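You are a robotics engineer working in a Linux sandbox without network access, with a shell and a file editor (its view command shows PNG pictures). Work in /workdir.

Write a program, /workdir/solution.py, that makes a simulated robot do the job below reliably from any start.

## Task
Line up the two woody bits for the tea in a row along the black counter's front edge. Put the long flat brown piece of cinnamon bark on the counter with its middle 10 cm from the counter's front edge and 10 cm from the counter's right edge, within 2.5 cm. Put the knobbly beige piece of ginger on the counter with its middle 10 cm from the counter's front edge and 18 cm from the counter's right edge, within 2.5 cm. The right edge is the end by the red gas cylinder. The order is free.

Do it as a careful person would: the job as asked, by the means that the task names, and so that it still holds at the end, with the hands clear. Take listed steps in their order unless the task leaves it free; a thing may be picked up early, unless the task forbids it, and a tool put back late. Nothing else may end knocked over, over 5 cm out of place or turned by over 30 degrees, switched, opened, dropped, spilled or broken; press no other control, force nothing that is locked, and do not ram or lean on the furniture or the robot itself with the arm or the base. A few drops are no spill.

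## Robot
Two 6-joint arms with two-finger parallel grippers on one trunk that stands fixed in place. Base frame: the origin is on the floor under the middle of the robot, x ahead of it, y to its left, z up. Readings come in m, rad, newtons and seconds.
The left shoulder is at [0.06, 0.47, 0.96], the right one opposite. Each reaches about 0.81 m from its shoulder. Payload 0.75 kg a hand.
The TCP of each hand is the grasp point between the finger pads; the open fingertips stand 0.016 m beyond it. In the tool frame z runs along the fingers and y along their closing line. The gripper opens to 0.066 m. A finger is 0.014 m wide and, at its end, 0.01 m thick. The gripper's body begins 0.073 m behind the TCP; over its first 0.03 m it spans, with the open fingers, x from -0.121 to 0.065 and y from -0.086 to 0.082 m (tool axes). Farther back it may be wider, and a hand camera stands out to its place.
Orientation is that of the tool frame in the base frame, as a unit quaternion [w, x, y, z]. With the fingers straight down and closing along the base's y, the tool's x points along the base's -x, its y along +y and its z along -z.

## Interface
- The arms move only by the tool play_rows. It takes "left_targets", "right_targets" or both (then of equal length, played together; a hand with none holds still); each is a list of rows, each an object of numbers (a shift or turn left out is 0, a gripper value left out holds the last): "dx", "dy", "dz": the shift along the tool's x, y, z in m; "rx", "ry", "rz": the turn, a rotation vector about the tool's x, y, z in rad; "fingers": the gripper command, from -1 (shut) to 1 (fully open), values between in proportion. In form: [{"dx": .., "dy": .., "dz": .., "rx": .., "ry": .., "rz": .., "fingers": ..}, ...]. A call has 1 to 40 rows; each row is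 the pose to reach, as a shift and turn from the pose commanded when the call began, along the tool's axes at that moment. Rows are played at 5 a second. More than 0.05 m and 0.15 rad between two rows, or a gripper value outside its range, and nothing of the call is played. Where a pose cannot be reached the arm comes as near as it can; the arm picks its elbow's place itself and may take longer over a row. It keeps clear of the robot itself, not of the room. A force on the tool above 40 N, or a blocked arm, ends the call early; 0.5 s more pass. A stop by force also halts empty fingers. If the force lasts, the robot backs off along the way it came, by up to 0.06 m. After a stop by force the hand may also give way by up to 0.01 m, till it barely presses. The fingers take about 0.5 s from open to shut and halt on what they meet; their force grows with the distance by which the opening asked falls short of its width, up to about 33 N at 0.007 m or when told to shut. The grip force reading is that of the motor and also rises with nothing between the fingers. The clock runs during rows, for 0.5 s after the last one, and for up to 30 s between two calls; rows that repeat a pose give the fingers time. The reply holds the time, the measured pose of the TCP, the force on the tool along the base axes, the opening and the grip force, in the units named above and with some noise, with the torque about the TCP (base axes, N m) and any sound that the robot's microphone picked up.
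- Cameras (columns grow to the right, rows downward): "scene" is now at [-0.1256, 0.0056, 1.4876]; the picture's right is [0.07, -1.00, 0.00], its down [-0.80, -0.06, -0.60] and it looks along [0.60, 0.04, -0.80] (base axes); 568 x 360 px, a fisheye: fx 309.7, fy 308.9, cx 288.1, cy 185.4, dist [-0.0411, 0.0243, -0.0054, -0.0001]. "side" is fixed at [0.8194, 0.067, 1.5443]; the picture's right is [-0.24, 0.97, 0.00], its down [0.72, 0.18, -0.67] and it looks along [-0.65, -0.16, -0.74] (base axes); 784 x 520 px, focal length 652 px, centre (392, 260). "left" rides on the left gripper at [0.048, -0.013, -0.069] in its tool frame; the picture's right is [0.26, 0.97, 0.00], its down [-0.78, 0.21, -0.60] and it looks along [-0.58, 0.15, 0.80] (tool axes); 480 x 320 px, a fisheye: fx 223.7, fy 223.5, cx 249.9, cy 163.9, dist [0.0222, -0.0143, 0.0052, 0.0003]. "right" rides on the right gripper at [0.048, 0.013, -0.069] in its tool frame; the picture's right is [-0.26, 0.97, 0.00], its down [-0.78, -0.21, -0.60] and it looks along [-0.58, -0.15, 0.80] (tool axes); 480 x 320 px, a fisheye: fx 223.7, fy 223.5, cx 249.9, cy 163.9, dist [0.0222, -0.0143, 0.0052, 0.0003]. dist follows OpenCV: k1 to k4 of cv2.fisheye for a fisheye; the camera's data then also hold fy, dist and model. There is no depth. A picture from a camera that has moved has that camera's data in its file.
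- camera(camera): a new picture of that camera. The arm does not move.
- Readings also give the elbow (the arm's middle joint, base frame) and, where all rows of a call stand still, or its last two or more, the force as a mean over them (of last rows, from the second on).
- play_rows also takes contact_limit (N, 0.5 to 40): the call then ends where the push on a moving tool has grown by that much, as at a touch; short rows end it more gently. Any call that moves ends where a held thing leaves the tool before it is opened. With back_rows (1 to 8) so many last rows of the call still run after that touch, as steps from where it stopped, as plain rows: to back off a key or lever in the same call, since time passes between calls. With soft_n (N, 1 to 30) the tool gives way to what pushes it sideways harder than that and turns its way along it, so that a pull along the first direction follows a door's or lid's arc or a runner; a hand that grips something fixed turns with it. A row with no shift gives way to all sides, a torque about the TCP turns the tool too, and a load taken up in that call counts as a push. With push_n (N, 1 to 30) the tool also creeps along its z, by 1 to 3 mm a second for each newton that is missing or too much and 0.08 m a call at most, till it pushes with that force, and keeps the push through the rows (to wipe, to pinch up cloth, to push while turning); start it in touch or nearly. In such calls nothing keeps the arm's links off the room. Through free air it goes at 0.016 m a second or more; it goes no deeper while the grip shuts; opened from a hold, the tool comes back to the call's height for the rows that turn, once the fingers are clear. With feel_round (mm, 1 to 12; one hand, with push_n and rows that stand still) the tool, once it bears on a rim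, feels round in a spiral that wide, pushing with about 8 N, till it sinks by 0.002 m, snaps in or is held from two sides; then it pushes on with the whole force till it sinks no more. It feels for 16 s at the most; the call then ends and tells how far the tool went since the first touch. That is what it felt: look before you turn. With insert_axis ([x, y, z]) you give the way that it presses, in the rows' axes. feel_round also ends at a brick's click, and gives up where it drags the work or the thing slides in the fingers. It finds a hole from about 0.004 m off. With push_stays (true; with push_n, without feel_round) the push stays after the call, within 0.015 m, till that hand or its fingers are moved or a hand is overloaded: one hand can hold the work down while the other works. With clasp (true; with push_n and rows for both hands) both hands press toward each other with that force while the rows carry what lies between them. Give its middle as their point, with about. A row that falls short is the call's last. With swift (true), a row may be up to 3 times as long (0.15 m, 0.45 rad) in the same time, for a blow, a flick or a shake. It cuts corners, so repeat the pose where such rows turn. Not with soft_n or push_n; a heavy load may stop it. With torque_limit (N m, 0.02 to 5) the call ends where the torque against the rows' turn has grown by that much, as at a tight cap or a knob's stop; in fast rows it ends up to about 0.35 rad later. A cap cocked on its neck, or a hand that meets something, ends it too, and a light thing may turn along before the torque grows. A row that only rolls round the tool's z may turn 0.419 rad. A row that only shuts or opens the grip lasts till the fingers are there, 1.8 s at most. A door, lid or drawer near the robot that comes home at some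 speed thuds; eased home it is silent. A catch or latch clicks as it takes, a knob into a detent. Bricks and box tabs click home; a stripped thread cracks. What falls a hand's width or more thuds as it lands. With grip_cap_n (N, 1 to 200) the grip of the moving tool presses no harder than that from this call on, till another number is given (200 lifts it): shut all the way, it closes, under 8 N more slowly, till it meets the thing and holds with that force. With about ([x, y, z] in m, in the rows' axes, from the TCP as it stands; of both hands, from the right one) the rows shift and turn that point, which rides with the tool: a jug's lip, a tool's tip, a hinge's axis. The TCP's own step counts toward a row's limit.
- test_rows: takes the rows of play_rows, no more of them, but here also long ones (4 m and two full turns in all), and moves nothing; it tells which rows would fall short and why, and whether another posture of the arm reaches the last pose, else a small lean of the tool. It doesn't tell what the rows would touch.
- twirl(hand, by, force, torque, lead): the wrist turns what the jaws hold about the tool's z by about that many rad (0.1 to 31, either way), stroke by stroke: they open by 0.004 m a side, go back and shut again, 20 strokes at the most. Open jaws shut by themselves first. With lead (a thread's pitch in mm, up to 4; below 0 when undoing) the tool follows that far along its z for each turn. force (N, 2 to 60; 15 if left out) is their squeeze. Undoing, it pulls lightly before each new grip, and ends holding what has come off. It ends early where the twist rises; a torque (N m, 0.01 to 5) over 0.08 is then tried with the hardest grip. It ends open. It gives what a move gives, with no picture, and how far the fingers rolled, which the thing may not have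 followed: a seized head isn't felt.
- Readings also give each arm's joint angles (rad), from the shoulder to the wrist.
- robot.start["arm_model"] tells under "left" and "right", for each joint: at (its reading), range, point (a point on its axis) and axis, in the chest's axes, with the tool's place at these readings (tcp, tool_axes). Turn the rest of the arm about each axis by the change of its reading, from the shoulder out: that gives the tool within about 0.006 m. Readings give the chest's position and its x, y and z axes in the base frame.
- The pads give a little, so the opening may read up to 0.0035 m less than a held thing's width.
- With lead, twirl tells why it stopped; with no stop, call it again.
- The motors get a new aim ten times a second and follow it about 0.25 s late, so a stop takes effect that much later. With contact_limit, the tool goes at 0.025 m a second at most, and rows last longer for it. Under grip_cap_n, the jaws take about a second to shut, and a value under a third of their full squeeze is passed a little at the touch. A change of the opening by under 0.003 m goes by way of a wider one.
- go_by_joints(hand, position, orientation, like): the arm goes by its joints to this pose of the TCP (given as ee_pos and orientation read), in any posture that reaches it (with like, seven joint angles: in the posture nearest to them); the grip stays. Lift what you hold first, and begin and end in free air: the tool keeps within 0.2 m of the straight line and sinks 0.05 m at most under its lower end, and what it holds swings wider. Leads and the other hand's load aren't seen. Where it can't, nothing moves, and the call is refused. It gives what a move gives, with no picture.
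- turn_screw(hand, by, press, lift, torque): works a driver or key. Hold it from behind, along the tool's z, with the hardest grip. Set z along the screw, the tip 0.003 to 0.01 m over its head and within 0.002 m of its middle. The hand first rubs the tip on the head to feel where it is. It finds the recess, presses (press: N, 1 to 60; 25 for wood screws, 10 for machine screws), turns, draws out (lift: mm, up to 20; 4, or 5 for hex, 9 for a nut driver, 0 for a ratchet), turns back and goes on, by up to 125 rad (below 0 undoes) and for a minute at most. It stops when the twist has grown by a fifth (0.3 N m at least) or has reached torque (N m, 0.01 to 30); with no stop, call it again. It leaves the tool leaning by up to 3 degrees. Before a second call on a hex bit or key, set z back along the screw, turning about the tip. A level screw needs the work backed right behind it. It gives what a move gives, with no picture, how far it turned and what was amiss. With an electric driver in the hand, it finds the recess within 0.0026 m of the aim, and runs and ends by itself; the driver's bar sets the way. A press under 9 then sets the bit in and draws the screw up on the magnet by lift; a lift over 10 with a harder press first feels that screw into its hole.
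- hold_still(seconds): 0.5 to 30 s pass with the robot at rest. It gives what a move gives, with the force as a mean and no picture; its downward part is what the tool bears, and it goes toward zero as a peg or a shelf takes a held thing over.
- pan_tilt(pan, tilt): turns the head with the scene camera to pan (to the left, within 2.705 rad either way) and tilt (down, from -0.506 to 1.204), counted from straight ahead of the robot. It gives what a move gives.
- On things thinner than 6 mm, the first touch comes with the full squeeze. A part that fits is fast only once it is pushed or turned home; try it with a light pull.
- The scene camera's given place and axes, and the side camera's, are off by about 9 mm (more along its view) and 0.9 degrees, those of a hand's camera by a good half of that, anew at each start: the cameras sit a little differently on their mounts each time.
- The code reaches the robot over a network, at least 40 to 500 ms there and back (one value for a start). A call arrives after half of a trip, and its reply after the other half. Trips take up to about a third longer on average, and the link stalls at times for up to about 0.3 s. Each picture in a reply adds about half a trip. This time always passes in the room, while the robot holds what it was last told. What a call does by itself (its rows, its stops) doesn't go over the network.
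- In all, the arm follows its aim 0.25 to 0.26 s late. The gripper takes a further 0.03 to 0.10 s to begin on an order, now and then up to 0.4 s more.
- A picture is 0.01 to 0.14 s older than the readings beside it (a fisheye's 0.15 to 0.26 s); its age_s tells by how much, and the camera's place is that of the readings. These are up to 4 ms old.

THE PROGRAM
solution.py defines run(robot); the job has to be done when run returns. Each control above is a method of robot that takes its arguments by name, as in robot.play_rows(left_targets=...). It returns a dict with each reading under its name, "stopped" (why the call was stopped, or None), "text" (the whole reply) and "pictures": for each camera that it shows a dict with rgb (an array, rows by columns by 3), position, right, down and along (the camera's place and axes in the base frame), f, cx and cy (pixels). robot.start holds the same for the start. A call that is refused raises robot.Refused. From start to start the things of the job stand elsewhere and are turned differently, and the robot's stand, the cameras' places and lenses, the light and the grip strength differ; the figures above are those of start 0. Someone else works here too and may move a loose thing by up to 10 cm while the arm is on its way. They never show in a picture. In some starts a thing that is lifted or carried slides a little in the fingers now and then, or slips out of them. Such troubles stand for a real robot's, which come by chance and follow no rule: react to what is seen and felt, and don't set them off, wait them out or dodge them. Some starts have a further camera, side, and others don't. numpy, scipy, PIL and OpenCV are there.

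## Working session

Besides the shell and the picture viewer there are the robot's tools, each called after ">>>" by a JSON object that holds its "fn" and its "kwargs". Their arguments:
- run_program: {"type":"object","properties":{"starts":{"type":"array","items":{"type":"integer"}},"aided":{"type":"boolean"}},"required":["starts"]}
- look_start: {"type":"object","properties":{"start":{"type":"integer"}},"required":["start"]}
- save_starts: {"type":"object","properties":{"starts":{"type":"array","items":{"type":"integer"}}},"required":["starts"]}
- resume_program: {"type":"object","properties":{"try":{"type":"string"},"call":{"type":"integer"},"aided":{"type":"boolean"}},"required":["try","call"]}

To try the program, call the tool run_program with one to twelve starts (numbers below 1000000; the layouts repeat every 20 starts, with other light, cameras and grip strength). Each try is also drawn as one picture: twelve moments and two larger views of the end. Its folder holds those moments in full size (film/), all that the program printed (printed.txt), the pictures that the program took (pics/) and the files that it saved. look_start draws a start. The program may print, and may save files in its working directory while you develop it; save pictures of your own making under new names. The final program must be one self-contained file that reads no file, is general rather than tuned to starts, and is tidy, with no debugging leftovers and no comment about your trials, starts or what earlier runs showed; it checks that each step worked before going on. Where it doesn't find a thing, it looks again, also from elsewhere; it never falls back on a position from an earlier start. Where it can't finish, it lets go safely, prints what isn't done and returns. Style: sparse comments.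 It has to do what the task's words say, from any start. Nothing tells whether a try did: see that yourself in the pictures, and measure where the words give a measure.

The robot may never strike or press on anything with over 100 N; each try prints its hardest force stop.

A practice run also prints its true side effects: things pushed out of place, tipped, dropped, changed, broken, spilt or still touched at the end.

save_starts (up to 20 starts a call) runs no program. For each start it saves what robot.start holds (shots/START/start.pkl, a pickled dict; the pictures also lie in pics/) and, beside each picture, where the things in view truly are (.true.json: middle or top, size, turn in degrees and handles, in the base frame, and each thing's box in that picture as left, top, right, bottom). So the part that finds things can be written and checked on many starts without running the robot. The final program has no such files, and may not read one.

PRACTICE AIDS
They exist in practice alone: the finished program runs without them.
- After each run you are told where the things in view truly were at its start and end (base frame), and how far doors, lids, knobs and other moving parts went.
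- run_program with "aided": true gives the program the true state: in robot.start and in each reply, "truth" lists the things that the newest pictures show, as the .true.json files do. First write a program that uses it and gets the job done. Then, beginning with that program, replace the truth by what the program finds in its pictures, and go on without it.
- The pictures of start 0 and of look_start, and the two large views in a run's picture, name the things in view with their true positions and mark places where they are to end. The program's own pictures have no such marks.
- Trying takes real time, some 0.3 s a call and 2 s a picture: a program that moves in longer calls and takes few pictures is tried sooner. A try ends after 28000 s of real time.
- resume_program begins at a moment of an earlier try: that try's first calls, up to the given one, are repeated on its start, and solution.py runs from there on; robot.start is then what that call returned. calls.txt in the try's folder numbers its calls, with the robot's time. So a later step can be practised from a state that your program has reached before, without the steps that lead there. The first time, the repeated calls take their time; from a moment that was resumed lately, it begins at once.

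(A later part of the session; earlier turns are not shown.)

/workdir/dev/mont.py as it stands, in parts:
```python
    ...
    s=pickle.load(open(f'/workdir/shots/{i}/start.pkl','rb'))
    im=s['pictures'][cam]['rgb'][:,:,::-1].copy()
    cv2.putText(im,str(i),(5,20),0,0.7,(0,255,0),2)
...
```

View /workdir/out/m_scene.png

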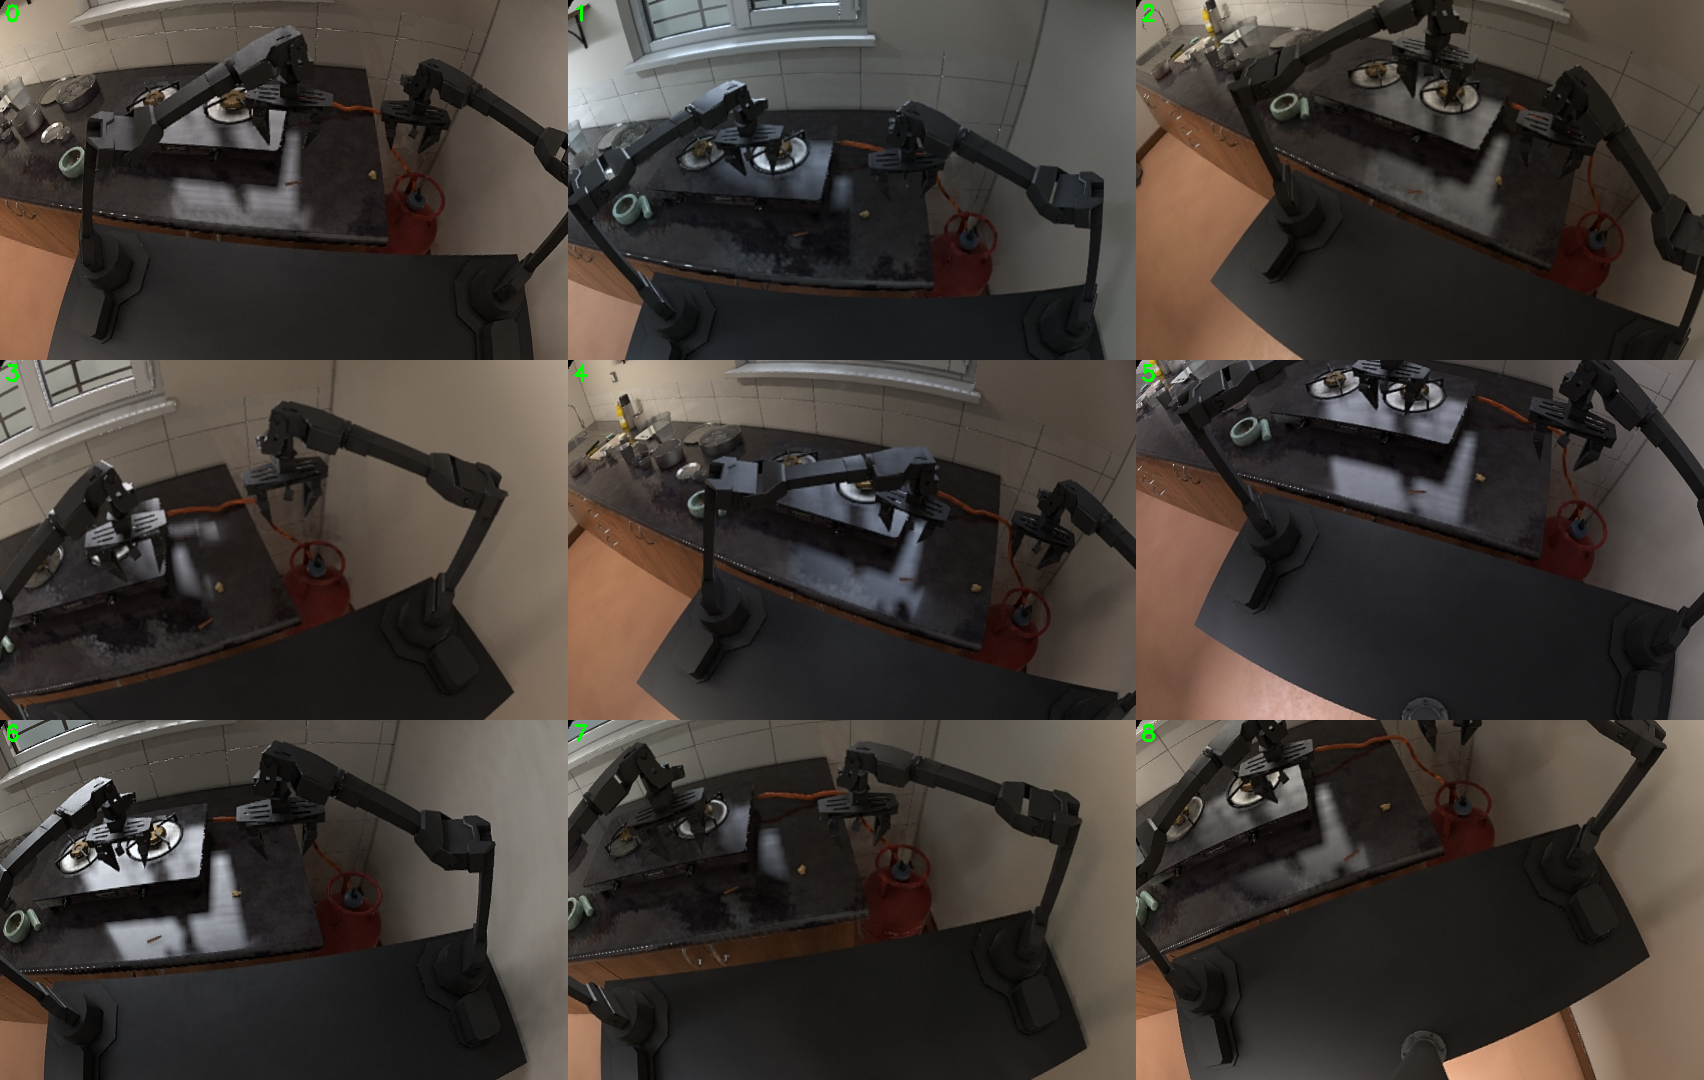

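View /workdir/out/m_right.png

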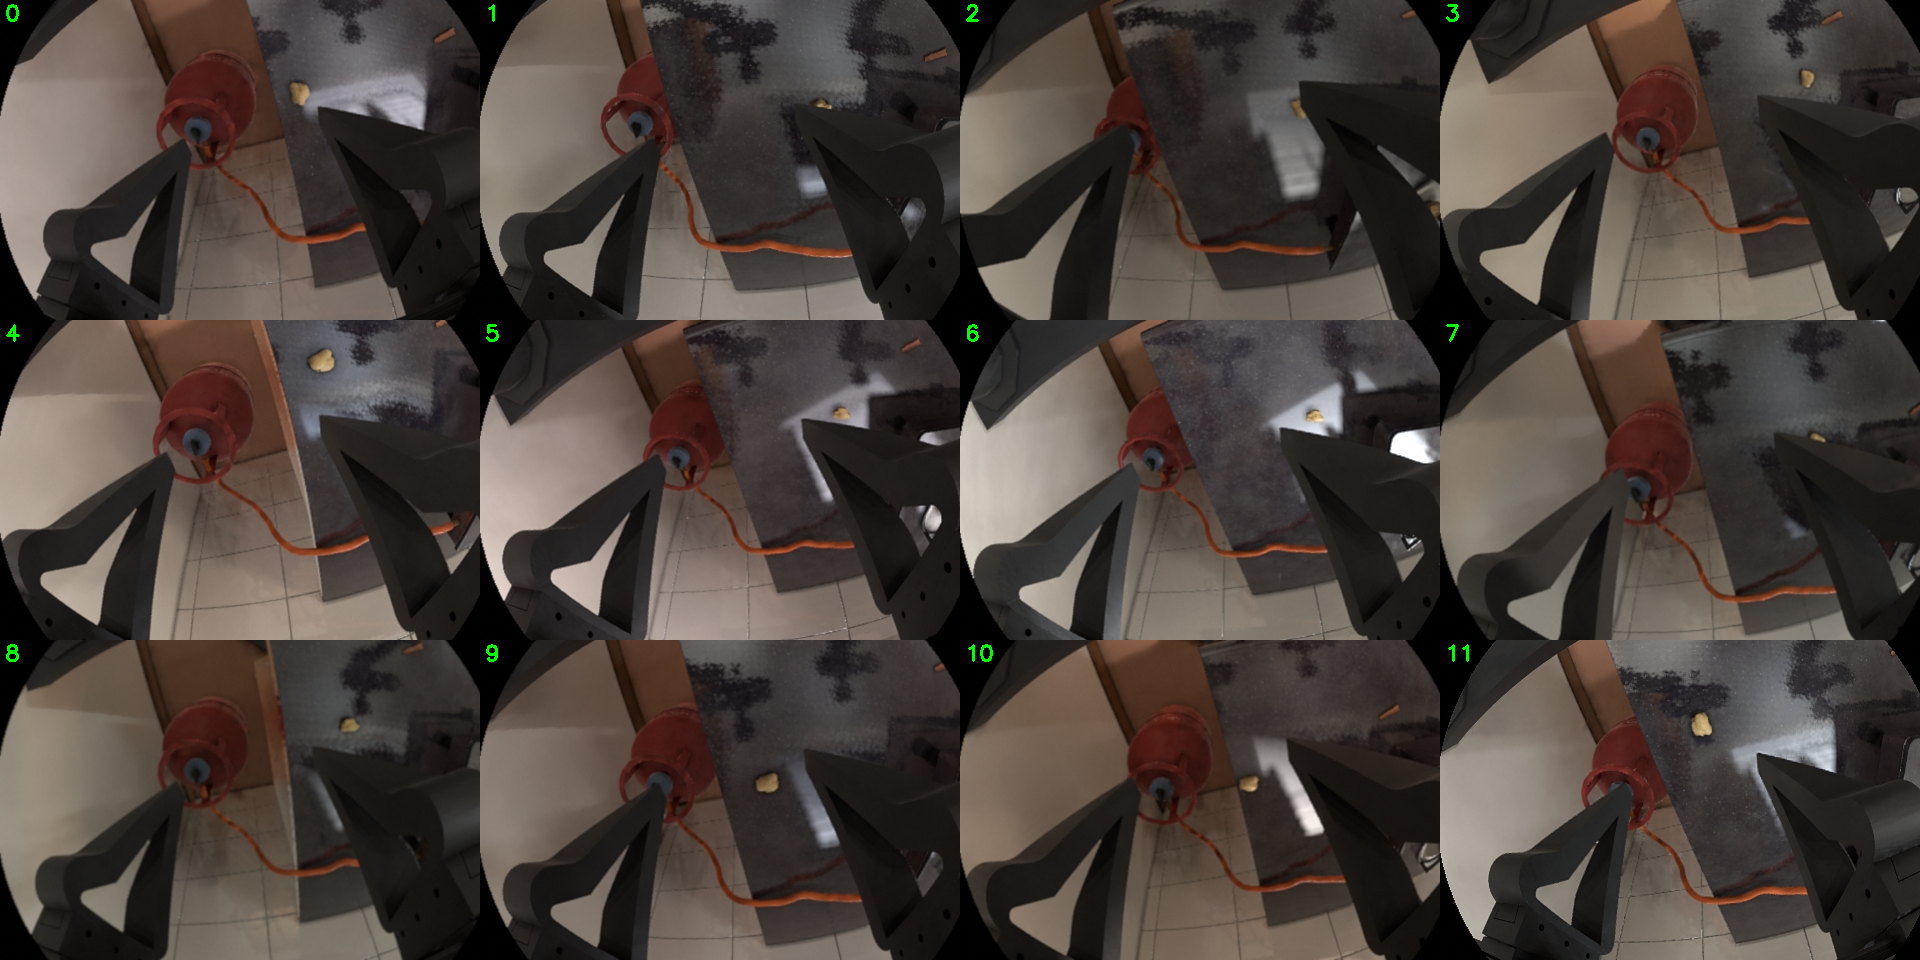

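View /workdir/out/m_left.png

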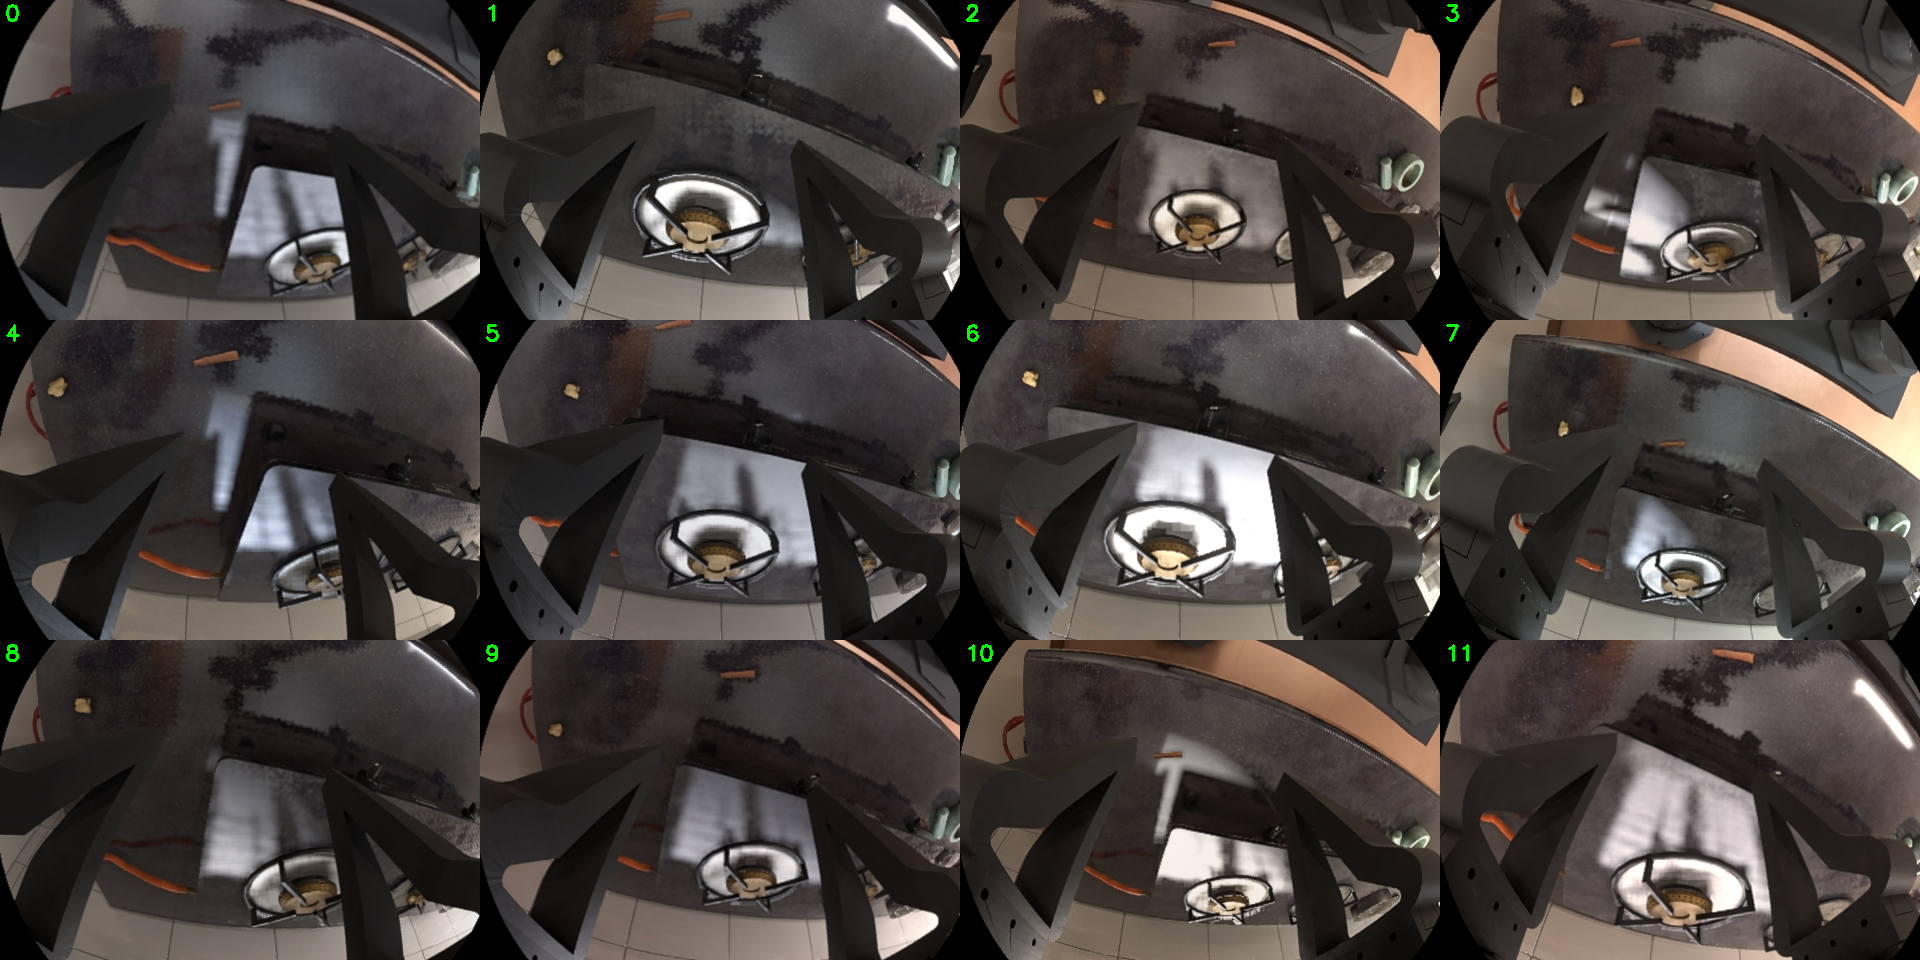

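View /workdir/out/m_side.png

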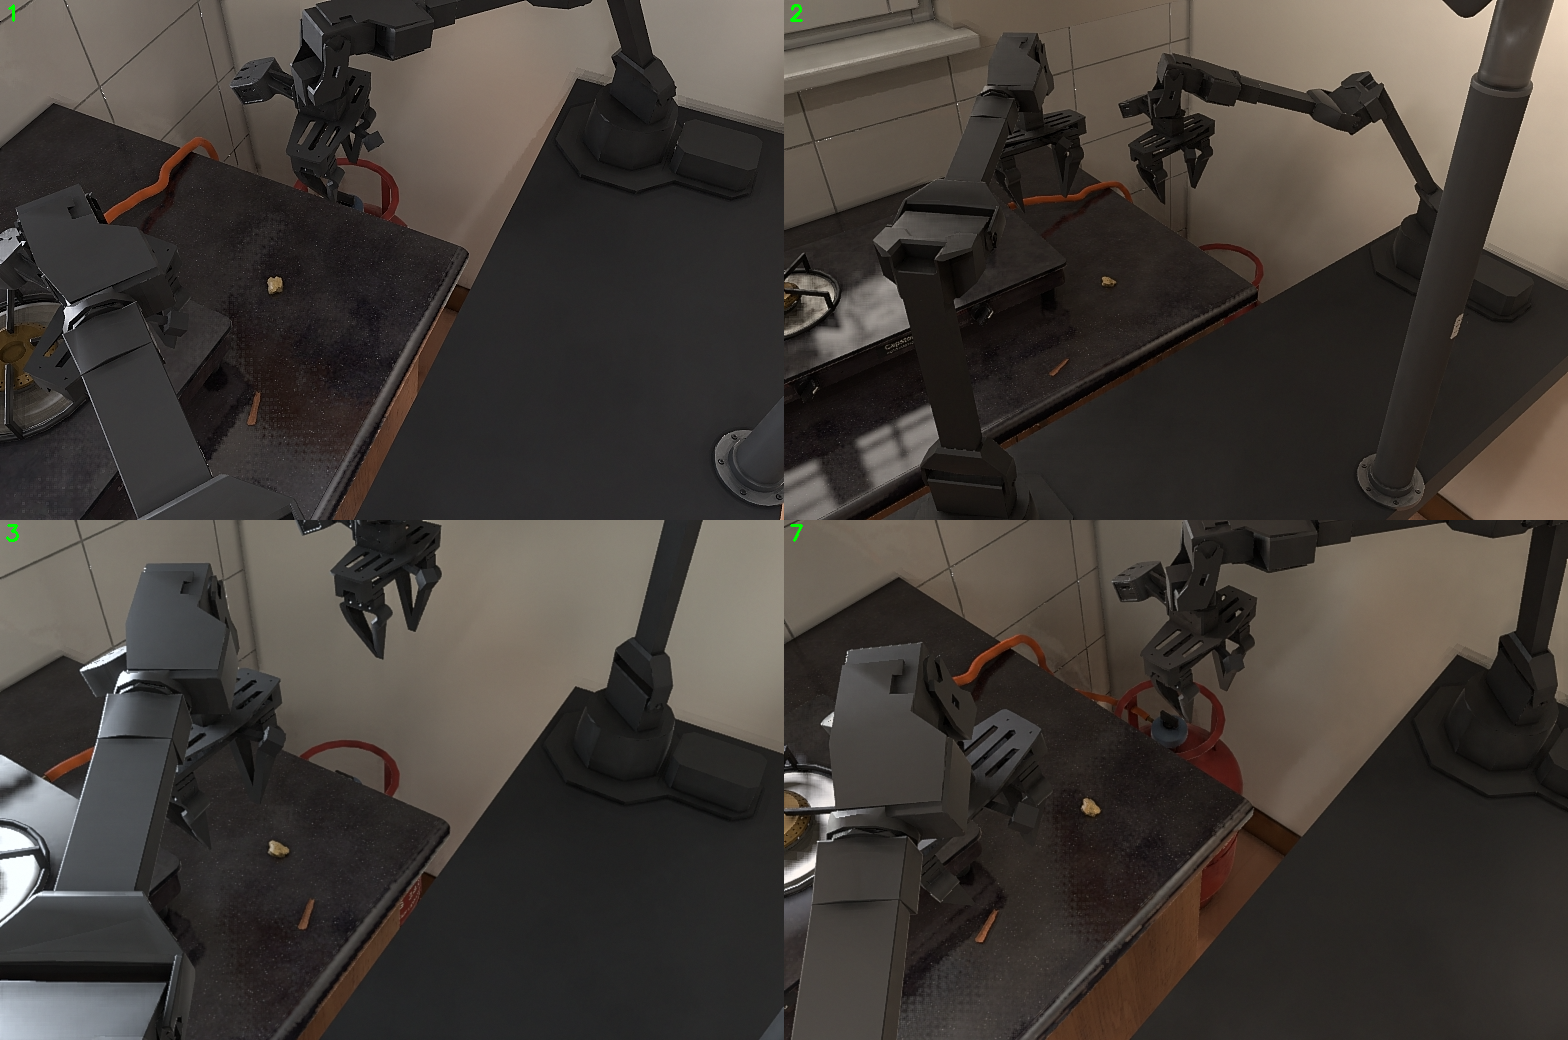

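```bash
cd /workdir; cat > dev/geo.py <<'E'
import pickle,json,glob,numpy as np,cv2
from scipy.spatial.transform import Rotation as Rot
def axes(p): return np.array([p['right'],p['down'],p['along']],float)
def project(p,P):
    c=(np.asarray(P,float)-np.asarray(p['position']))@axes(p).T
    if p.get('model')!='fisheye':
        return np.stack([p['cx']+p['f']*c[...,0]/c[...,2],p['cy']+p['f']*c[...,1]/c[...,2]],-1)
    r=np.hypot(c[...,0],c[...,1])+1e-12; t=np.arctan2(r,c[...,2]); k=p['dist']
    d=t*(1+k[0]*t**2+k[1]*t**4+k[2]*t**6+k[3]*t**8)/r
    return np.stack([p['cx']+p['f']*d*c[...,0],p['cy']+p['fy']*d*c[...,1]],-1)
def rays(p,uv):
    uv=np.asarray(uv,float); x=(uv[...,0]-p['cx'])/p['f']; y=(uv[...,1]-p['cy'])/p.get('fy',p['f'])
    if p.get('model')!='fisheye':
        c=np.stack([x,y,np.ones_like(x)],-1); c/=np.linalg.norm(c,axis=-1,keepdims=True); return c@axes(p)
    d=np.hypot(x,y)+1e-12; t=d.copy(); k=p['dist']
    for _ in range(8): t=d/(1+k[0]*t**2+k[1]*t**4+k[2]*t**6+k[3]*t**8)
    return np.stack([np.sin(t)*x/d,np.sin(t)*y/d,np.cos(t)],-1)@axes(p)
def onplane(p,uv,z):
    r=rays(p,uv); o=np.asarray(p['position']); return o+r*((z-o[2])/r[...,2])[...,None]
def rect(p,x0,x1,y0,y1,z,res):
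    X,Y=np.meshgrid(np.arange(x1,x0,-res),np.arange(y1,y0,-res),indexing='ij')
    uv=project(p,np.stack([X,Y,np.full_like(X,z)],-1)).astype(np.float32)
    return cv2.remap(p['rgb'],uv[...,0],uv[...,1],cv2.INTER_CUBIC)
def start(i): return pickle.load(open(f'/workdir/shots/{i}/start.pkl','rb'))
def truth(i,cam=None):
    d={}
    for f in glob.glob(f'/workdir/shots/{i}/pics/000_{cam or "*"}.true.json'):
        for t in json.load(open(f))['things']: d[t['name']]=t
    return d
def corner(i):
    t=truth(i)['right counter end']['top']; return np.array([t[0]-0.2,t[1]-0.13])
def loadpic(f):
    p=json.load(open(f[:-4]+'.json')); p['rgb']=cv2.imread(f)[:,:,::-1].copy(); return p
def grid(ims,cols):
    ims=list(ims)
    while len(ims)%cols: ims.append(ims[0]*0)
    return np.vstack([np.hstack(ims[k:k+cols]) for k in range(0,len(ims),cols)])
def save(n,im): cv2.imwrite(f'/workdir/out/{n}.png',im[:,:,::-1])
def gam(im,g=0.6): return (255*(im/255.)**g).astype(np.uint8)
E
cat > dev/a1.py <<'E'
from geo import *
ims=[]
for i in [0,1,3,7,10,14]:
    s=start(i); p=s['pictures']['scene']; res=0.0014
    im=gam(rect(p,0.08,0.68,-0.35,0.45,0.85,res)); c=corner(i)
    u,v=int((0.45-c[1])/res),int((0.68-c[0])/res)
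    cv2.drawMarker(im,(u,v),(0,255,0),cv2.MARKER_CROSS,10); cv2.line(im,(0,v),(30,v),(0,255,0))
    cv2.putText(im,str(i),(5,20),0,0.7,(0,255,0),2); ims.append(im)
save('a1',grid(ims,3))
for i in range(20):
    s=start(i); o=[]
    for cam in ['scene','left','right']:
        p=s['pictures'][cam]; T=truth(i,cam)
        for n in ['cinnamon bark piece','ginger piece']:
            if n in T and 'box' in T[n]:
                b=T[n]['box']; e=onplane(p,[(b[0]+b[2])/2,(b[1]+b[3])/2],T[n]['centre'][2])-T[n]['centre']
                o.append(f"{cam[0]}{n[0]} {e[0]*1e3:4.0f} {e[1]*1e3:4.0f}")
            else: o.append(' '*12)
    cams=[]
    for h in ['left','right']:
        q=s[h+'_orientation']; R=Rot.from_quat(q,scalar_first=True).as_matrix(); p=s['pictures'][h]
        cams.append(f"{np.round(R.T@(p['position']-s[h+'_ee_pos']),3)} f{p['f']:.0f}")
    print(i,' | '.join(o),*cams)
E
cd dev; python3 a1.py
```

```text
0              | sg   -4  -16 | lc    7  -17 |              | rc   -5   -8 | rg    1    2 [ 0.047 -0.013 -0.07 ] f224 [ 0.048  0.013 -0.07 ] f224
1              |              | lc   -5    6 | lg  -11   10 | rc   21   11 | rg   -6   -1 [ 0.048 -0.013 -0.07 ] f224 [ 0.048  0.012 -0.069] f224
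2              | sg   -8   15 | lc   15  -14 | lg   16  -18 | rc   -5   44 | rg   -6   19 [ 0.047 -0.012 -0.07 ] f224 [ 0.048  0.013 -0.07 ] f224
3 sc    5   -3 | sg    5   -4 | lc    1  -21 | lg    0  -23 | rc   -4    6 | rg    0    8 [ 0.048 -0.013 -0.07 ] f224 [ 0.047  0.013 -0.069] f224
4              | sg   -6   -0 | lc  -19   -7 | lg   -4  -24 | rc  -19  -19 | rg  -13  -12 [ 0.048 -0.012 -0.07 ] f224 [ 0.048  0.012 -0.07 ] f224
5              | sg   13    0 | lc    0   -6 | lg   10   -3 | rc  -24   16 | rg  -21   14 [ 0.047 -0.013 -0.07 ] f224 [ 0.048  0.013 -0.069] f224
6 sc   23    2 |              | lc    0  -17 | lg   -1  -21 | rc  -31   36 | rg  -16   22 [ 0.048 -0.013 -0.07 ] f224 [ 0.048  0.013 -0.069] f224
7              | sg   -0   24 | lc   23   11 | lg    7   18 | rc    7    5 | rg    5   10 [ 0.048 -0.012 -0.07 ] f224 [ 0.048  0.013 -0.07 ] f224
8 sc   -9  -10 | sg  -18  -10 | lc  -14  -15 | lg   -3  -13 | rc   31  -33 | rg   15  -28 [ 0.049 -0.012 -0.07 ] f224 [ 0.048  0.012 -0.07 ] f224
9              | sg    7    5 | lc  -17    8 | lg  -27    5 | rc   18   -0 | rg   10    0 [ 0.048 -0.012 -0.069] f224 [ 0.048  0.013 -0.07 ] f224
10              | sg    8   -2 | lc  -18  -15 |              | rc  -12  -13 | rg   -6   -5 [ 0.047 -0.013 -0.07 ] f224 [ 0.048  0.013 -0.07 ] f224
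11              | sg    7   12 | lc    7   19 | lg  -49   34 | rc    2  -25 | rg   13    4 [ 0.047 -0.013 -0.069] f224 [ 0.048  0.013 -0.069] f224
12 sc    7    7 | sg    5    9 | lc    2   -2 |              | rc  -28   31 | rg  -17   16 [ 0.048 -0.012 -0.07 ] f224 [ 0.049  0.013 -0.07 ] f224
13 sc   12   -7 | sg   13   -6 | lc   -7    7 | lg   -8   18 | rc   -8   24 | rg   -5   17 [ 0.048 -0.012 -0.07 ] f224 [ 0.048  0.013 -0.07 ] f224
14              | sg   15    1 | lc   -6    6 | lg   -7    7 | rc   10    2 | rg   13    3 [ 0.047 -0.012 -0.07 ] f224 [ 0.048  0.013 -0.07 ] f224
15 sc  -10    4 | sg  -11    1 | lc    3   -3 |              | rc   16  -11 | rg    9  -14 [ 0.048 -0.012 -0.07 ] f224 [ 0.048  0.013 -0.07 ] f224
16 sc    4  -11 | sg    6  -12 | lc   10   -2 | lg   14   -5 | rc   -0   41 | rg   -7   30 [ 0.047 -0.012 -0.07 ] f224 [ 0.048  0.013 -0.07 ] f224
17 sc   -4   -3 | sg   -3   -4 | lc  -16    7 | lg   -3    6 | rc    4   -1 |              [ 0.048 -0.012 -0.07 ] f224 [ 0.049  0.012 -0.069] f224
18              | sg    6   17 | lc  -14    7 | lg   -9   22 | rc   22    0 | rg   18   -7 [ 0.048 -0.013 -0.069] f224 [ 0.048  0.012 -0.07 ] f224
19              | sg    5    5 | lc   -3   -6 | lg    1   -3 | rc   -4   37 | rg   -5   21 [ 0.048 -0.012 -0.07 ] f224 [ 0.048  0.012 -0.07 ] f224
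```

View /workdir/out/a1.png

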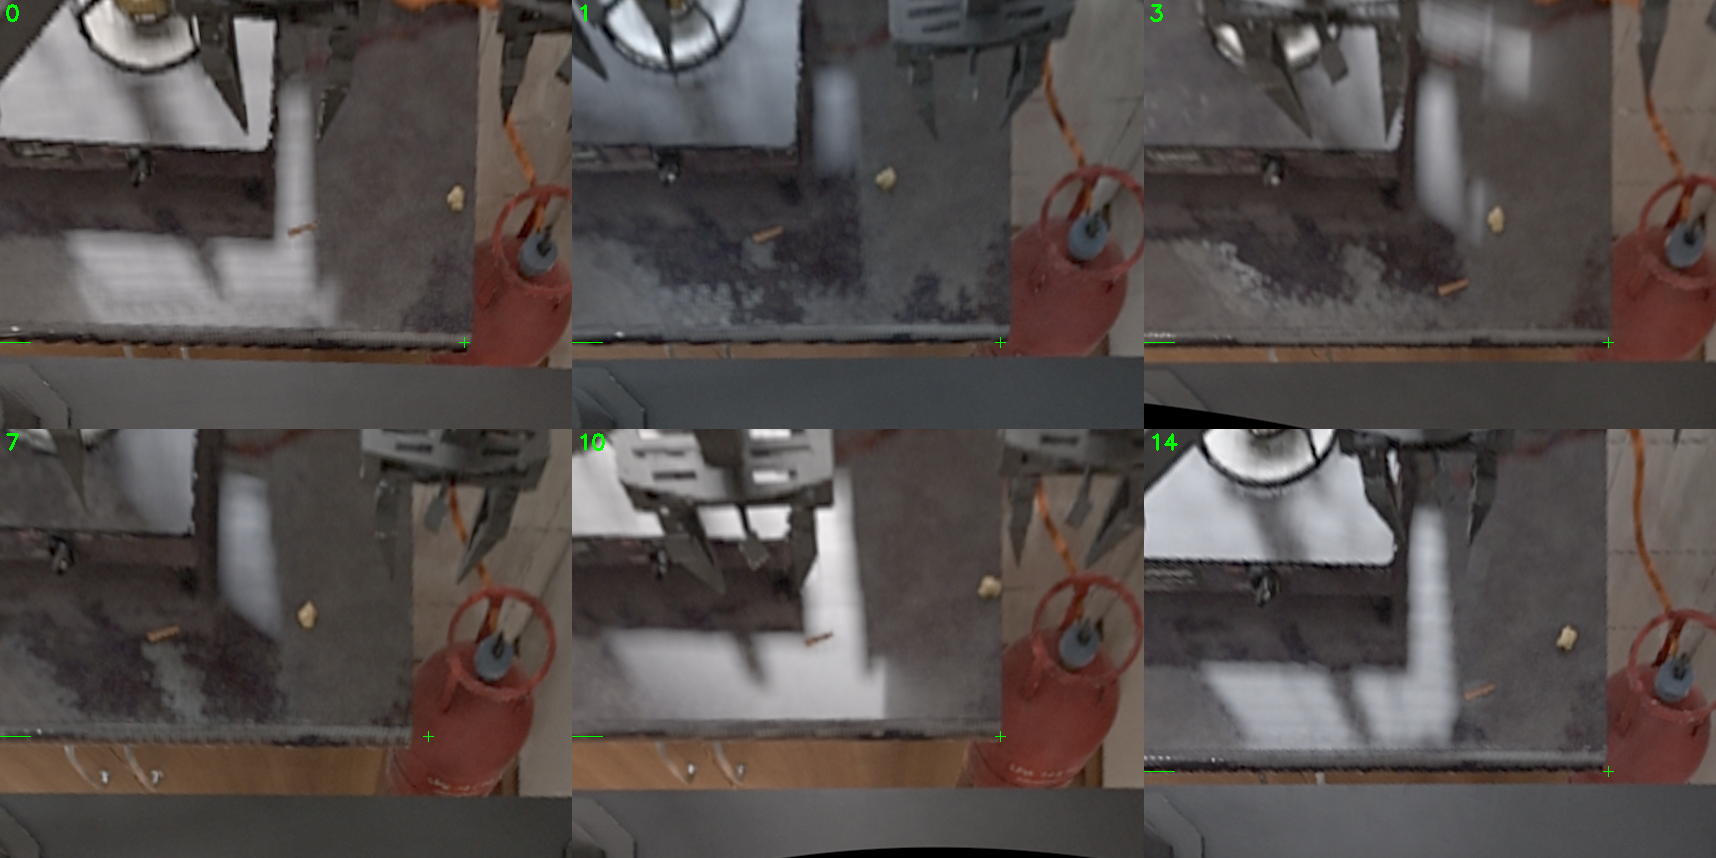

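```bash
cd /workdir; cat > dev/lib0.py <<'E'
import numpy as np, pickle, cv2
from scipy.spatial.transform import Rotation as Rot
np.set_printoptions(precision=4,suppress=True,linewidth=200)
LOG=[]
def frame(heading,lean=0.0,roll=0.0):
    return Rot.from_euler('z',heading)*Rot.from_euler('y',-lean)*Rot.from_euler('x',roll)*Rot.from_quat([0,0,1,0],scalar_first=True)
class Arm:
    def __init__(s,robot,side):
        s.robot=robot; s.side=side; s.take(robot.start); s.p=s.pos.copy(); s.R=s.rot
    def take(s,r,tag=''):
        s.r=r; s.pos=np.array(r[s.side+'_ee_pos']); s.rot=Rot.from_quat(r[s.side+'_orientation'],scalar_first=True)
        s.width=r[s.side+'_width']; s.force=np.array(r[s.side+'_wrist_force'])
        if tag:
            LOG.append((tag,s.side,s.p.copy(),s.R.as_matrix(),{k:v for k,v in r.items()}))
            print(f"{tag:10s} t={r['t']:.1f} pos {s.pos} e {np.round((s.pos-s.p)*1e3,1)} er {np.round((s.rot*s.R.inv()).as_rotvec(degrees=True),1)} F {s.force} w {s.width} g {r[s.side+'_gripper_force']} {list(r.get('pictures',{}))} {r['stopped'] or ''}")
        return r
    def goto(s,p,R,tag='goto'):
        r=s.robot.go_by_joints(hand=s.side,position=[float(v) for v in p],orientation=[float(v) for v in R.as_quat(scalar_first=True)])
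        s.p=np.array(p,float); s.R=R; return s.take(r,tag)
    def rows(s,p,R,fingers,step,hold):
        d=s.R.inv().apply(np.array(p)-s.p); w=(s.R.inv()*R).as_rotvec()
        n=int(max(1,np.ceil(np.linalg.norm(d)/step),np.ceil(np.linalg.norm(w)/0.13)))
        rows=[]
        for k in list(range(1,n+1))+[n]*hold:
            row=dict(zip(['dx','dy','dz','rx','ry','rz'],[float(v) for v in np.r_[d,w]*k/n]))
            if fingers is not None: row['fingers']=float(fingers)
            rows.append(row)
        return rows
    def move(s,p=None,R=None,fingers=None,step=0.03,hold=1,tag='move',**kw):
        p=s.p if p is None else np.array(p,float); R=s.R if R is None else R
        r=s.robot.play_rows(**{s.side+'_targets':s.rows(p,R,fingers,step,hold)},**kw)
        s.p=p.copy(); s.R=R; s.take(r,tag)
        if r['stopped']: s.p=s.pos.copy()
        return r
    def cam(s,name=None,tag='cam'):
        r=s.robot.camera(camera=name or s.side); s.take(r,tag); return r['pictures'][name or s.side]
def dump(): pickle.dump(LOG,open('log.pkl','wb'))
def true(r,n):
    for t in r.get('truth',[]):
        if t['name'].startswith(n): return t
def fing(w): return 2*w/0.066-1
E
cat > dev/e1.py <<'E'
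def run(robot):
    L=Arm(robot,'left'); R=Arm(robot,'right')
    c=true(robot.start,'cinn'); print(c)
    p=np.array(c['centre']); h=np.radians(c['yaw'])
    r=R.goto([0.32,-0.3,1.05],frame(0)); print(r['text'])
    r=L.goto([p[0],p[1],0.98],frame(h)); L.cam()
    r=L.move([p[0],p[1],0.90],fingers=fing(0.03)); print(r['text']); L.cam(); L.cam('side')
    r=L.move([p[0],p[1],0.88],step=0.01)
    r=L.move([p[0],p[1],0.85],step=0.002,contact_limit=4,tag='touch'); print(r['text'])
    L.cam(); L.cam('side')
    L.take(robot.hold_still(seconds=0.5),'hold')
    L.move(tag='still',hold=2)
    for k in range(3): L.move(L.p-[0,0,0.002],hold=2,tag='down')
    r=L.move(fingers=-1,hold=4,tag='close'); print(r['text']); L.cam(); L.cam('side')
    r=L.move(L.p+[0,0,0.04],step=0.01,tag='lift'); print(r['text']); L.cam(); r=robot.camera(camera='side'); print(true(r,'cinn'))
    dump()
E
cat dev/lib0.py dev/e1.py > solution.py
```

```text
(no output)
```

>>> {"fn": "run_program", "kwargs": {"starts": [9], "aided": true}}

```text
start 9: the program crashed; ended at 4 s after 3 calls; force stops 0; side effects: none; picture: runs/002_start9/film.png
truly, at the start (base frame, m): cinnamon bark piece middle [0.291, 0.169, 0.852], turned -70.0 degrees; right counter end top [0.4, -0.02, 0.85], turned -90.0 degrees; ginger piece middle [0.422, -0.092, 0.857], turned -71.0 degrees; right burner knob middle [0.387, 0.297, 0.906], turned to 0.0 degrees (shut 0.0, open 165.0); right pan support middle [0.565, 0.279, 0.953], turned -92.0 degrees; gas stove middle [0.559, 0.406, 0.906], turned -92.0 degrees; left burner knob middle [0.395, 0.567, 0.906], turned to 0.0 degrees (shut 0.0, open 165.0); gas hose middle [0.679, -0.188, 0.743]
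truly, at the end (base frame, m): cinnamon bark piece middle [0.291, 0.169, 0.852], turned -70.0 degrees; right counter end top [0.4, -0.02, 0.85], turned -90.0 degrees; ginger piece middle [0.422, -0.092, 0.857], turned -71.0 degrees; right burner knob middle [0.387, 0.297, 0.906], turned to 0.0 degrees (shut 0.0, open 165.0); right pan support middle [0.565, 0.279, 0.953], turned -92.0 degrees; gas stove middle [0.559, 0.406, 0.906], turned -92.0 degrees; left burner knob middle [0.395, 0.567, 0.906], turned to 0.0 degrees (shut 0.0, open 165.0)
truly, parts that move: right burner knob turns from 0 (shut) to 165 (open) degrees: 0 at the start, 0 to 0 on the way, 0 at the end; left burner knob turns from 0 (shut) to 165 (open) degrees: 0 at the start, 0 to 0 on the way, 0 at the end
{'name': 'cinnamon bark piece', 'centre': [0.291, 0.169, 0.852], 'size': [0.042, 0.009, 0.003], 'yaw': -70.0, 'tilt': 0, 'foot_top_z': [0.85, 0.853]}
goto       t=1.5 pos [ 0.322  -0.2976  1.0422] e [ 2.   2.4 -7.8] er [-1.   1.4 -0.1] F [11.8  9.6  5.7] w 0.0662 g 0.1 [] 
t: 1.5
left_ee_pos: [0.3089, 0.1741, 1.0789]
left_orientation: [-0.003, 0.0, 1.0, 0.004]
left_wrist_force: [-2.4, 1.8, -2.6]
left_torque: [0.01, -0.05, -0.01]
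left_width: 0.0661
left_gripper_force: 0.1
left_joint angles: [0.871, 0.103, 0.0, 1.382, 0.0, 1.669, 0.871]
left_elbow: [0.1202, 0.401, 1.2523]
right_ee_pos: [0.322, -0.2976, 1.0422]
right_orientation: [-0.012, 0.001, 1.0, -0.009]
right_wrist_force: [11.8, 9.6, 5.7]
right_torque: [-0.18, 0.21, -0.03]
right_width: 0.0662
right_gripper_force: 0.1
right_joint angles: [0.583, -0.127, 0.0, 1.777, -0.002, 1.525, 0.585]
right_elbow: [0.0786, -0.4571, 1.2669]
chest position: [0.0, -0.0001, 0.9597]
chest axes: [[1.0, 0.0, 0.0], [0.0, 1.0, 0.0], [0.0, 0.0, 1.0]]
head pan, tilt: [0.218, 0.808]
goto       t=3.4 pos [0.2918 0.1701 0.9794] e [ 0.8  1.1 -0.6] er [0.3 0.2 0.5] F [ 1.8 -1.8  5.6] w 0.0661 g 0.1 [] 
Traceback (most recent call last):
  File "solution.py", line 47, in run
    r=L.goto([p[0],p[1],0.98],frame(h)); L.cam()
                                         ~~~~~^^
  File "solution.py", line 36, in cam
    r=s.robot.camera(camera=name or s.side); s.take(r,tag); return r['pictures'][name or s.side]
                                             ~~~~~~^^^^^^^
  File "solution.py", line 11, in take
    s.r=r; s.pos=np.array(r[s.side+'_ee_pos']); s.rot=Rot.from_quat(r[s.side+'_orientation'],scalar_first=True)
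                          ~^^^^^^^^^^^^^^^^^^
KeyError: 'left_ee_pos'
```

```bash
cd /workdir; python3 - <<'E'
s=open('dev/lib0.py').read()
s=s.replace("r=s.robot.camera(camera=name or s.side); s.take(r,tag); return","r=s.robot.camera(camera=name or s.side); LOG.append((tag,s.side,s.p.copy(),s.R.as_matrix(),{**s.r,**r})); return")
open('dev/lib0.py','w').write(s)
E
cat dev/lib0.py dev/e1.py > solution.py; ls runs/002_start9 runs/002_start9/*
```

```text
runs/002_start9/calls.txt
runs/002_start9/film.png
runs/002_start9/printed.txt
runs/002_start9/solution.py

runs/002_start9:
calls.txt
film
film.png
pics
printed.txt
solution.py

runs/002_start9/film:
00_0s.png
01_0s.png
02_0s.png
03_0s.png
04_0s.png
05_0s.png
06_4s.png
07_4s.png
08_4s.png
09_4s.png
10_4s.png
11_4s.png

runs/002_start9/pics:
000_left.json
000_left.png
000_right.json
000_right.png
000_scene.json
000_scene.png
000_side.json
000_side.png
003_left.json
003_left.png
```

>>> {"fn": "run_program", "kwargs": {"starts": [9], "aided": true}}

```text
start 9: the program ran to its end; ended at 23 s after 21 calls; force stops 0; side effects: cassia is still touched; picture: runs/003_start9/film.png
truly, at the start (base frame, m): cinnamon bark piece middle [0.291, 0.169, 0.852], turned -70.0 degrees; right counter end top [0.4, -0.02, 0.85], turned -90.0 degrees; ginger piece middle [0.422, -0.092, 0.857], turned -71.0 degrees; right burner knob middle [0.387, 0.297, 0.906], turned to 0.0 degrees (shut 0.0, open 165.0); right pan support middle [0.565, 0.279, 0.953], turned -92.0 degrees; gas stove middle [0.559, 0.406, 0.906], turned -92.0 degrees; left burner knob middle [0.395, 0.567, 0.906], turned to 0.0 degrees (shut 0.0, open 165.0); gas hose middle [0.679, -0.188, 0.743]
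truly, at the end (base frame, m): cinnamon bark piece middle [0.285, 0.171, 0.878], turned -69.0 degrees; right counter end top [0.4, -0.02, 0.85], turned -90.0 degrees; ginger piece middle [0.422, -0.092, 0.857], turned -71.0 degrees; right pan support middle [0.565, 0.279, 0.953], turned -92.0 degrees; gas stove middle [0.559, 0.406, 0.906], turned -92.0 degrees; right pantry cupboard door middle [0.269, 0.102, 0.457], turned to 0.0 degrees (shut 0.0, open 108.0)
truly, parts that move: right burner knob turns from 0 (shut) to 165 (open) degrees: 0 at the start, 0 to 0 on the way, 0 at the end; left burner knob turns from 0 (shut) to 165 (open) degrees: 0 at the start, 0 to 0 on the way, 0 at the end; right pantry cupboard door turns from 0 (shut) to 108 (open) degrees: 0 at the start, 0 to 0 on the way, 0 at the end
1 -4.   1.4] w 0.0299 g 0.0 [] 
down       t=15.0 pos [0.2894 0.1711 0.8673] e [-1.6  1.5  2.1] er [0.9 0.6 0.2] F [-1.8  0.7  0.9] w 0.0302 g 0.1 [] 
down       t=16.3 pos [0.2895 0.171  0.8673] e [-1.5  1.4  4.1] er [0.7 0.5 0.2] F [-1.6  1.5  4.2] w 0.0302 g 0.0 [] 
down       t=17.7 pos [0.2896 0.1709 0.8672] e [-1.4  1.3  6. ] er [0.7 0.5 0.1] F [-0.4  1.9  9.3] w 0.0302 g 0.0 [] 
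close      t=19.6 pos [0.2884 0.1693 0.8667] e [-2.6 -0.3  5.5] er [ 0.3  0.5 -0. ] F [-0.5 -2.9 10.6] w 0.0057 g 32.8 [] 
t: 19.6
left_ee_pos: [0.2884, 0.1693, 0.8667]
left_orientation: [-0.005, 0.574, 0.819, 0.0]
left_wrist_force: [-0.5, -2.9, 10.6]
left_mean force: [0.37, -2.14, 10.62]
left_torque: [0.4, 0.4, -0.03]
left_width: 0.0057
left_gripper_force: 32.8
left_joint angles: [0.92, 0.251, 0.0, 1.92, 0.002, 0.981, -0.305]
left_elbow: [0.141, 0.3637, 1.2347]
right_ee_pos: [0.3205, -0.2992, 1.0404]
right_orientation: [-0.013, 0.0, 1.0, -0.008]
right_wrist_force: [1.9, 2.0, 1.5]
right_mean force: [2.21, 2.05, 1.48]
right_torque: [-0.12, 0.1, -0.04]
right_width: 0.0662
right_gripper_force: 0.1
right_joint angles: [0.579, -0.134, 0.0, 1.789, 0.002, 1.518, 0.579]
right_elbow: [0.0775, -0.4616, 1.2662]
left joints allow a turn about the tool's z of: [2.618, -3.316]
chest position: [-0.0002, -0.0001, 0.9597]
chest axes: [[1.0, 0.0, 0.0002], [0.0, 1.0, 0.0], [-0.0002, 0.0, 1.0]]
head pan, tilt: [0.218, 0.808]
lift       t=22.4 pos [0.2868 0.1734 0.8924] e [-4.2  3.8 -8.8] er [2.  1.4 0. ] F [-1.2  0.4 -8.9] w 0.0057 g 32.7 [] 
t: 22.4
left_ee_pos: [0.2868, 0.1734, 0.8924]
left_orientation: [-0.02, 0.573, 0.819, 0.007]
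left_wrist_force: [-1.2, 0.4, -8.9]
left_torque: [-0.36, -0.21, 0.05]
left_width: 0.0057
left_gripper_force: 32.7
left_joint angles: [0.918, 0.211, 0.0, 1.878, 0.0, 1.094, -0.304]
left_elbow: [0.1333, 0.3742, 1.2388]
right_ee_pos: [0.3205, -0.2992, 1.0404]
right_orientation: [-0.013, 0.001, 1.0, -0.008]
right_wrist_force: [2.2, 2.4, 1.0]
right_torque: [-0.11, 0.12, -0.01]
right_width: 0.0662
right_gripper_force: 0.0
right_joint angles: [0.579, -0.134, 0.0, 1.789, 0.002, 1.518, 0.579]
right_elbow: [0.0775, -0.4616, 1.2662]
left joints allow a turn about the tool's z of: [2.618, -3.316]
chest position: [0.0, -0.0001, 0.9597]
chest axes: [[1.0, 0.0, 0.0], [0.0, 1.0, 0.0], [0.0, 0.0, 1.0]]
head pan, tilt: [0.218, 0.808]
{'name': 'cinnamon bark piece', 'centre': [0.285, 0.171, 0.878], 'size': [0.042, 0.009, 0.003], 'yaw': -69.0, 'tilt': 4, 'foot_top_z': [0.875, 0.881]}
```

```bash
cd /workdir; ls runs/003_start9 runs/003_start9/pics | tr '\n' ' '; grep -v '^left_\|^right_\|^chest\|^head' runs/003_start9/printed.txt; cat > dev/show.py <<'E'
import sys,glob,os
from geo import *
d=sys.argv[1]; pat=sys.argv[2]; cols=int(sys.argv[3]); sc=float(sys.argv[4]) if len(sys.argv)>4 else 1
fs=sorted(f for q in pat.split(',') for f in glob.glob(f'/workdir/runs/{d}/pics/{q}.png'))
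ims=[]
for f in fs:
    im=gam(cv2.imread(f)[:,:,::-1],0.7); im=cv2.resize(im,None,fx=sc,fy=sc,interpolation=cv2.INTER_AREA if sc<1 else cv2.INTER_CUBIC)
    cv2.putText(im,f.split('/')[-3][4:]+' '+os.path.basename(f)[:-4],(5,15),0,0.5,(0,255,0),1); ims.append(im)
H=max(i.shape[0] for i in ims);W=max(i.shape[1] for i in ims)
ims=[np.pad(i,((0,H-i.shape[0]),(0,W-i.shape[1]),(0,0))) for i in ims]
save('show',grid(ims,cols))
E
python3 dev/show.py 003_start9 '*_left' 3
```

```text
runs/003_start9: calls.txt film film.png log.pkl pics printed.txt solution.py  runs/003_start9/pics: 000_left.json 000_left.png 000_right.json 000_right.png 000_scene.json 000_scene.png 000_side.json 000_side.png 003_left.json 003_left.png 006_left.json 006_left.png 007_side.json 007_side.png 010_left.json 010_left.png 012_side.json 012_side.png 020_left.json 020_left.png 021_side.json 021_side.png 024_left.json 024_left.png 025_side.json 025_side.png {'name': 'cinnamon bark piece', 'centre': [0.291, 0.169, 0.852], 'size': [0.042, 0.009, 0.003], 'yaw': -70.0, 'tilt': 0, 'foot_top_z': [0.85, 0.853]}
goto       t=1.5 pos [ 0.3217 -0.2977  1.0422] e [ 1.7  2.3 -7.8] er [-0.9  1.3  0.1] F [11.8  9.6  5.7] w 0.0662 g 0.1 [] 
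t: 1.5
goto       t=3.3 pos [0.2919 0.1703 0.9792] e [ 0.9  1.3 -0.8] er [0.3 0.4 0.2] F [ 1.9 -2.1  5.5] w 0.0661 g 0.1 [] 
move       t=5.2 pos [0.291  0.1704 0.8992] e [ 0.   1.4 -0.8] er [0.3 0.2 0.2] F [ 1.6 -1.6  6.3] w 0.0298 g 0.0 [] 
t: 5.2
left joints allow a turn about the tool's z of: [2.618, -3.316]
move       t=7.6 pos [0.2909 0.1695 0.879 ] e [-0.1  0.5 -1. ] er [0.3 0.2 0.1] F [ 2.  -2.   5.9] w 0.0298 g 0.0 [] 
touch      t=10.2 pos [0.291  0.1696 0.8672] e [ 0.   0.6 17.2] er [0.3 0.2 0.4] F [-1.7  2.7 -3.2] w 0.0298 g 0.1 [] stopped in row 9 (left hand): the force on the tool changed by as much as was asked; the commanded pose now lies on the row's line, as far along as the tool got
t: 10.2
left joints allow a turn about the tool's z of: [2.618, -3.316]
stopped in row 9 (left hand): the force on the tool changed by as much as was asked; the commanded pose now lies on the row's line, as far along as the tool got
hold       t=12.2 pos [0.2905 0.1703 0.8672] e [-0.5  0.7  0. ] er [0.7 0.2 0.2] F [ 3.3 -3.8  1. ] w 0.0298 g 0.0 [] 
still      t=13.6 pos [0.2905 0.1703 0.8672] e [-0.5  0.7  0. ] er [0.7 0.2 0.2] F [ 3.1 -4.   1.4] w 0.0299 g 0.0 [] 
down       t=15.0 pos [0.2894 0.1711 0.8673] e [-1.6  1.5  2.1] er [0.9 0.6 0.2] F [-1.8  0.7  0.9] w 0.0302 g 0.1 [] 
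down       t=16.3 pos [0.2895 0.171  0.8673] e [-1.5  1.4  4.1] er [0.7 0.5 0.2] F [-1.6  1.5  4.2] w 0.0302 g 0.0 [] 
down       t=17.7 pos [0.2896 0.1709 0.8672] e [-1.4  1.3  6. ] er [0.7 0.5 0.1] F [-0.4  1.9  9.3] w 0.0302 g 0.0 [] 
close      t=19.6 pos [0.2884 0.1693 0.8667] e [-2.6 -0.3  5.5] er [ 0.3  0.5 -0. ] F [-0.5 -2.9 10.6] w 0.0057 g 32.8 [] 
t: 19.6
left joints allow a turn about the tool's z of: [2.618, -3.316]
lift       t=22.4 pos [0.2868 0.1734 0.8924] e [-4.2  3.8 -8.8] er [2.  1.4 0. ] F [-1.2  0.4 -8.9] w 0.0057 g 32.7 [] 
t: 22.4
left joints allow a turn about the tool's z of: [2.618, -3.316]
{'name': 'cinnamon bark piece', 'centre': [0.285, 0.171, 0.878], 'size': [0.042, 0.009, 0.003], 'yaw': -69.0, 'tilt': 4, 'foot_top_z': [0.875, 0.881]}
```

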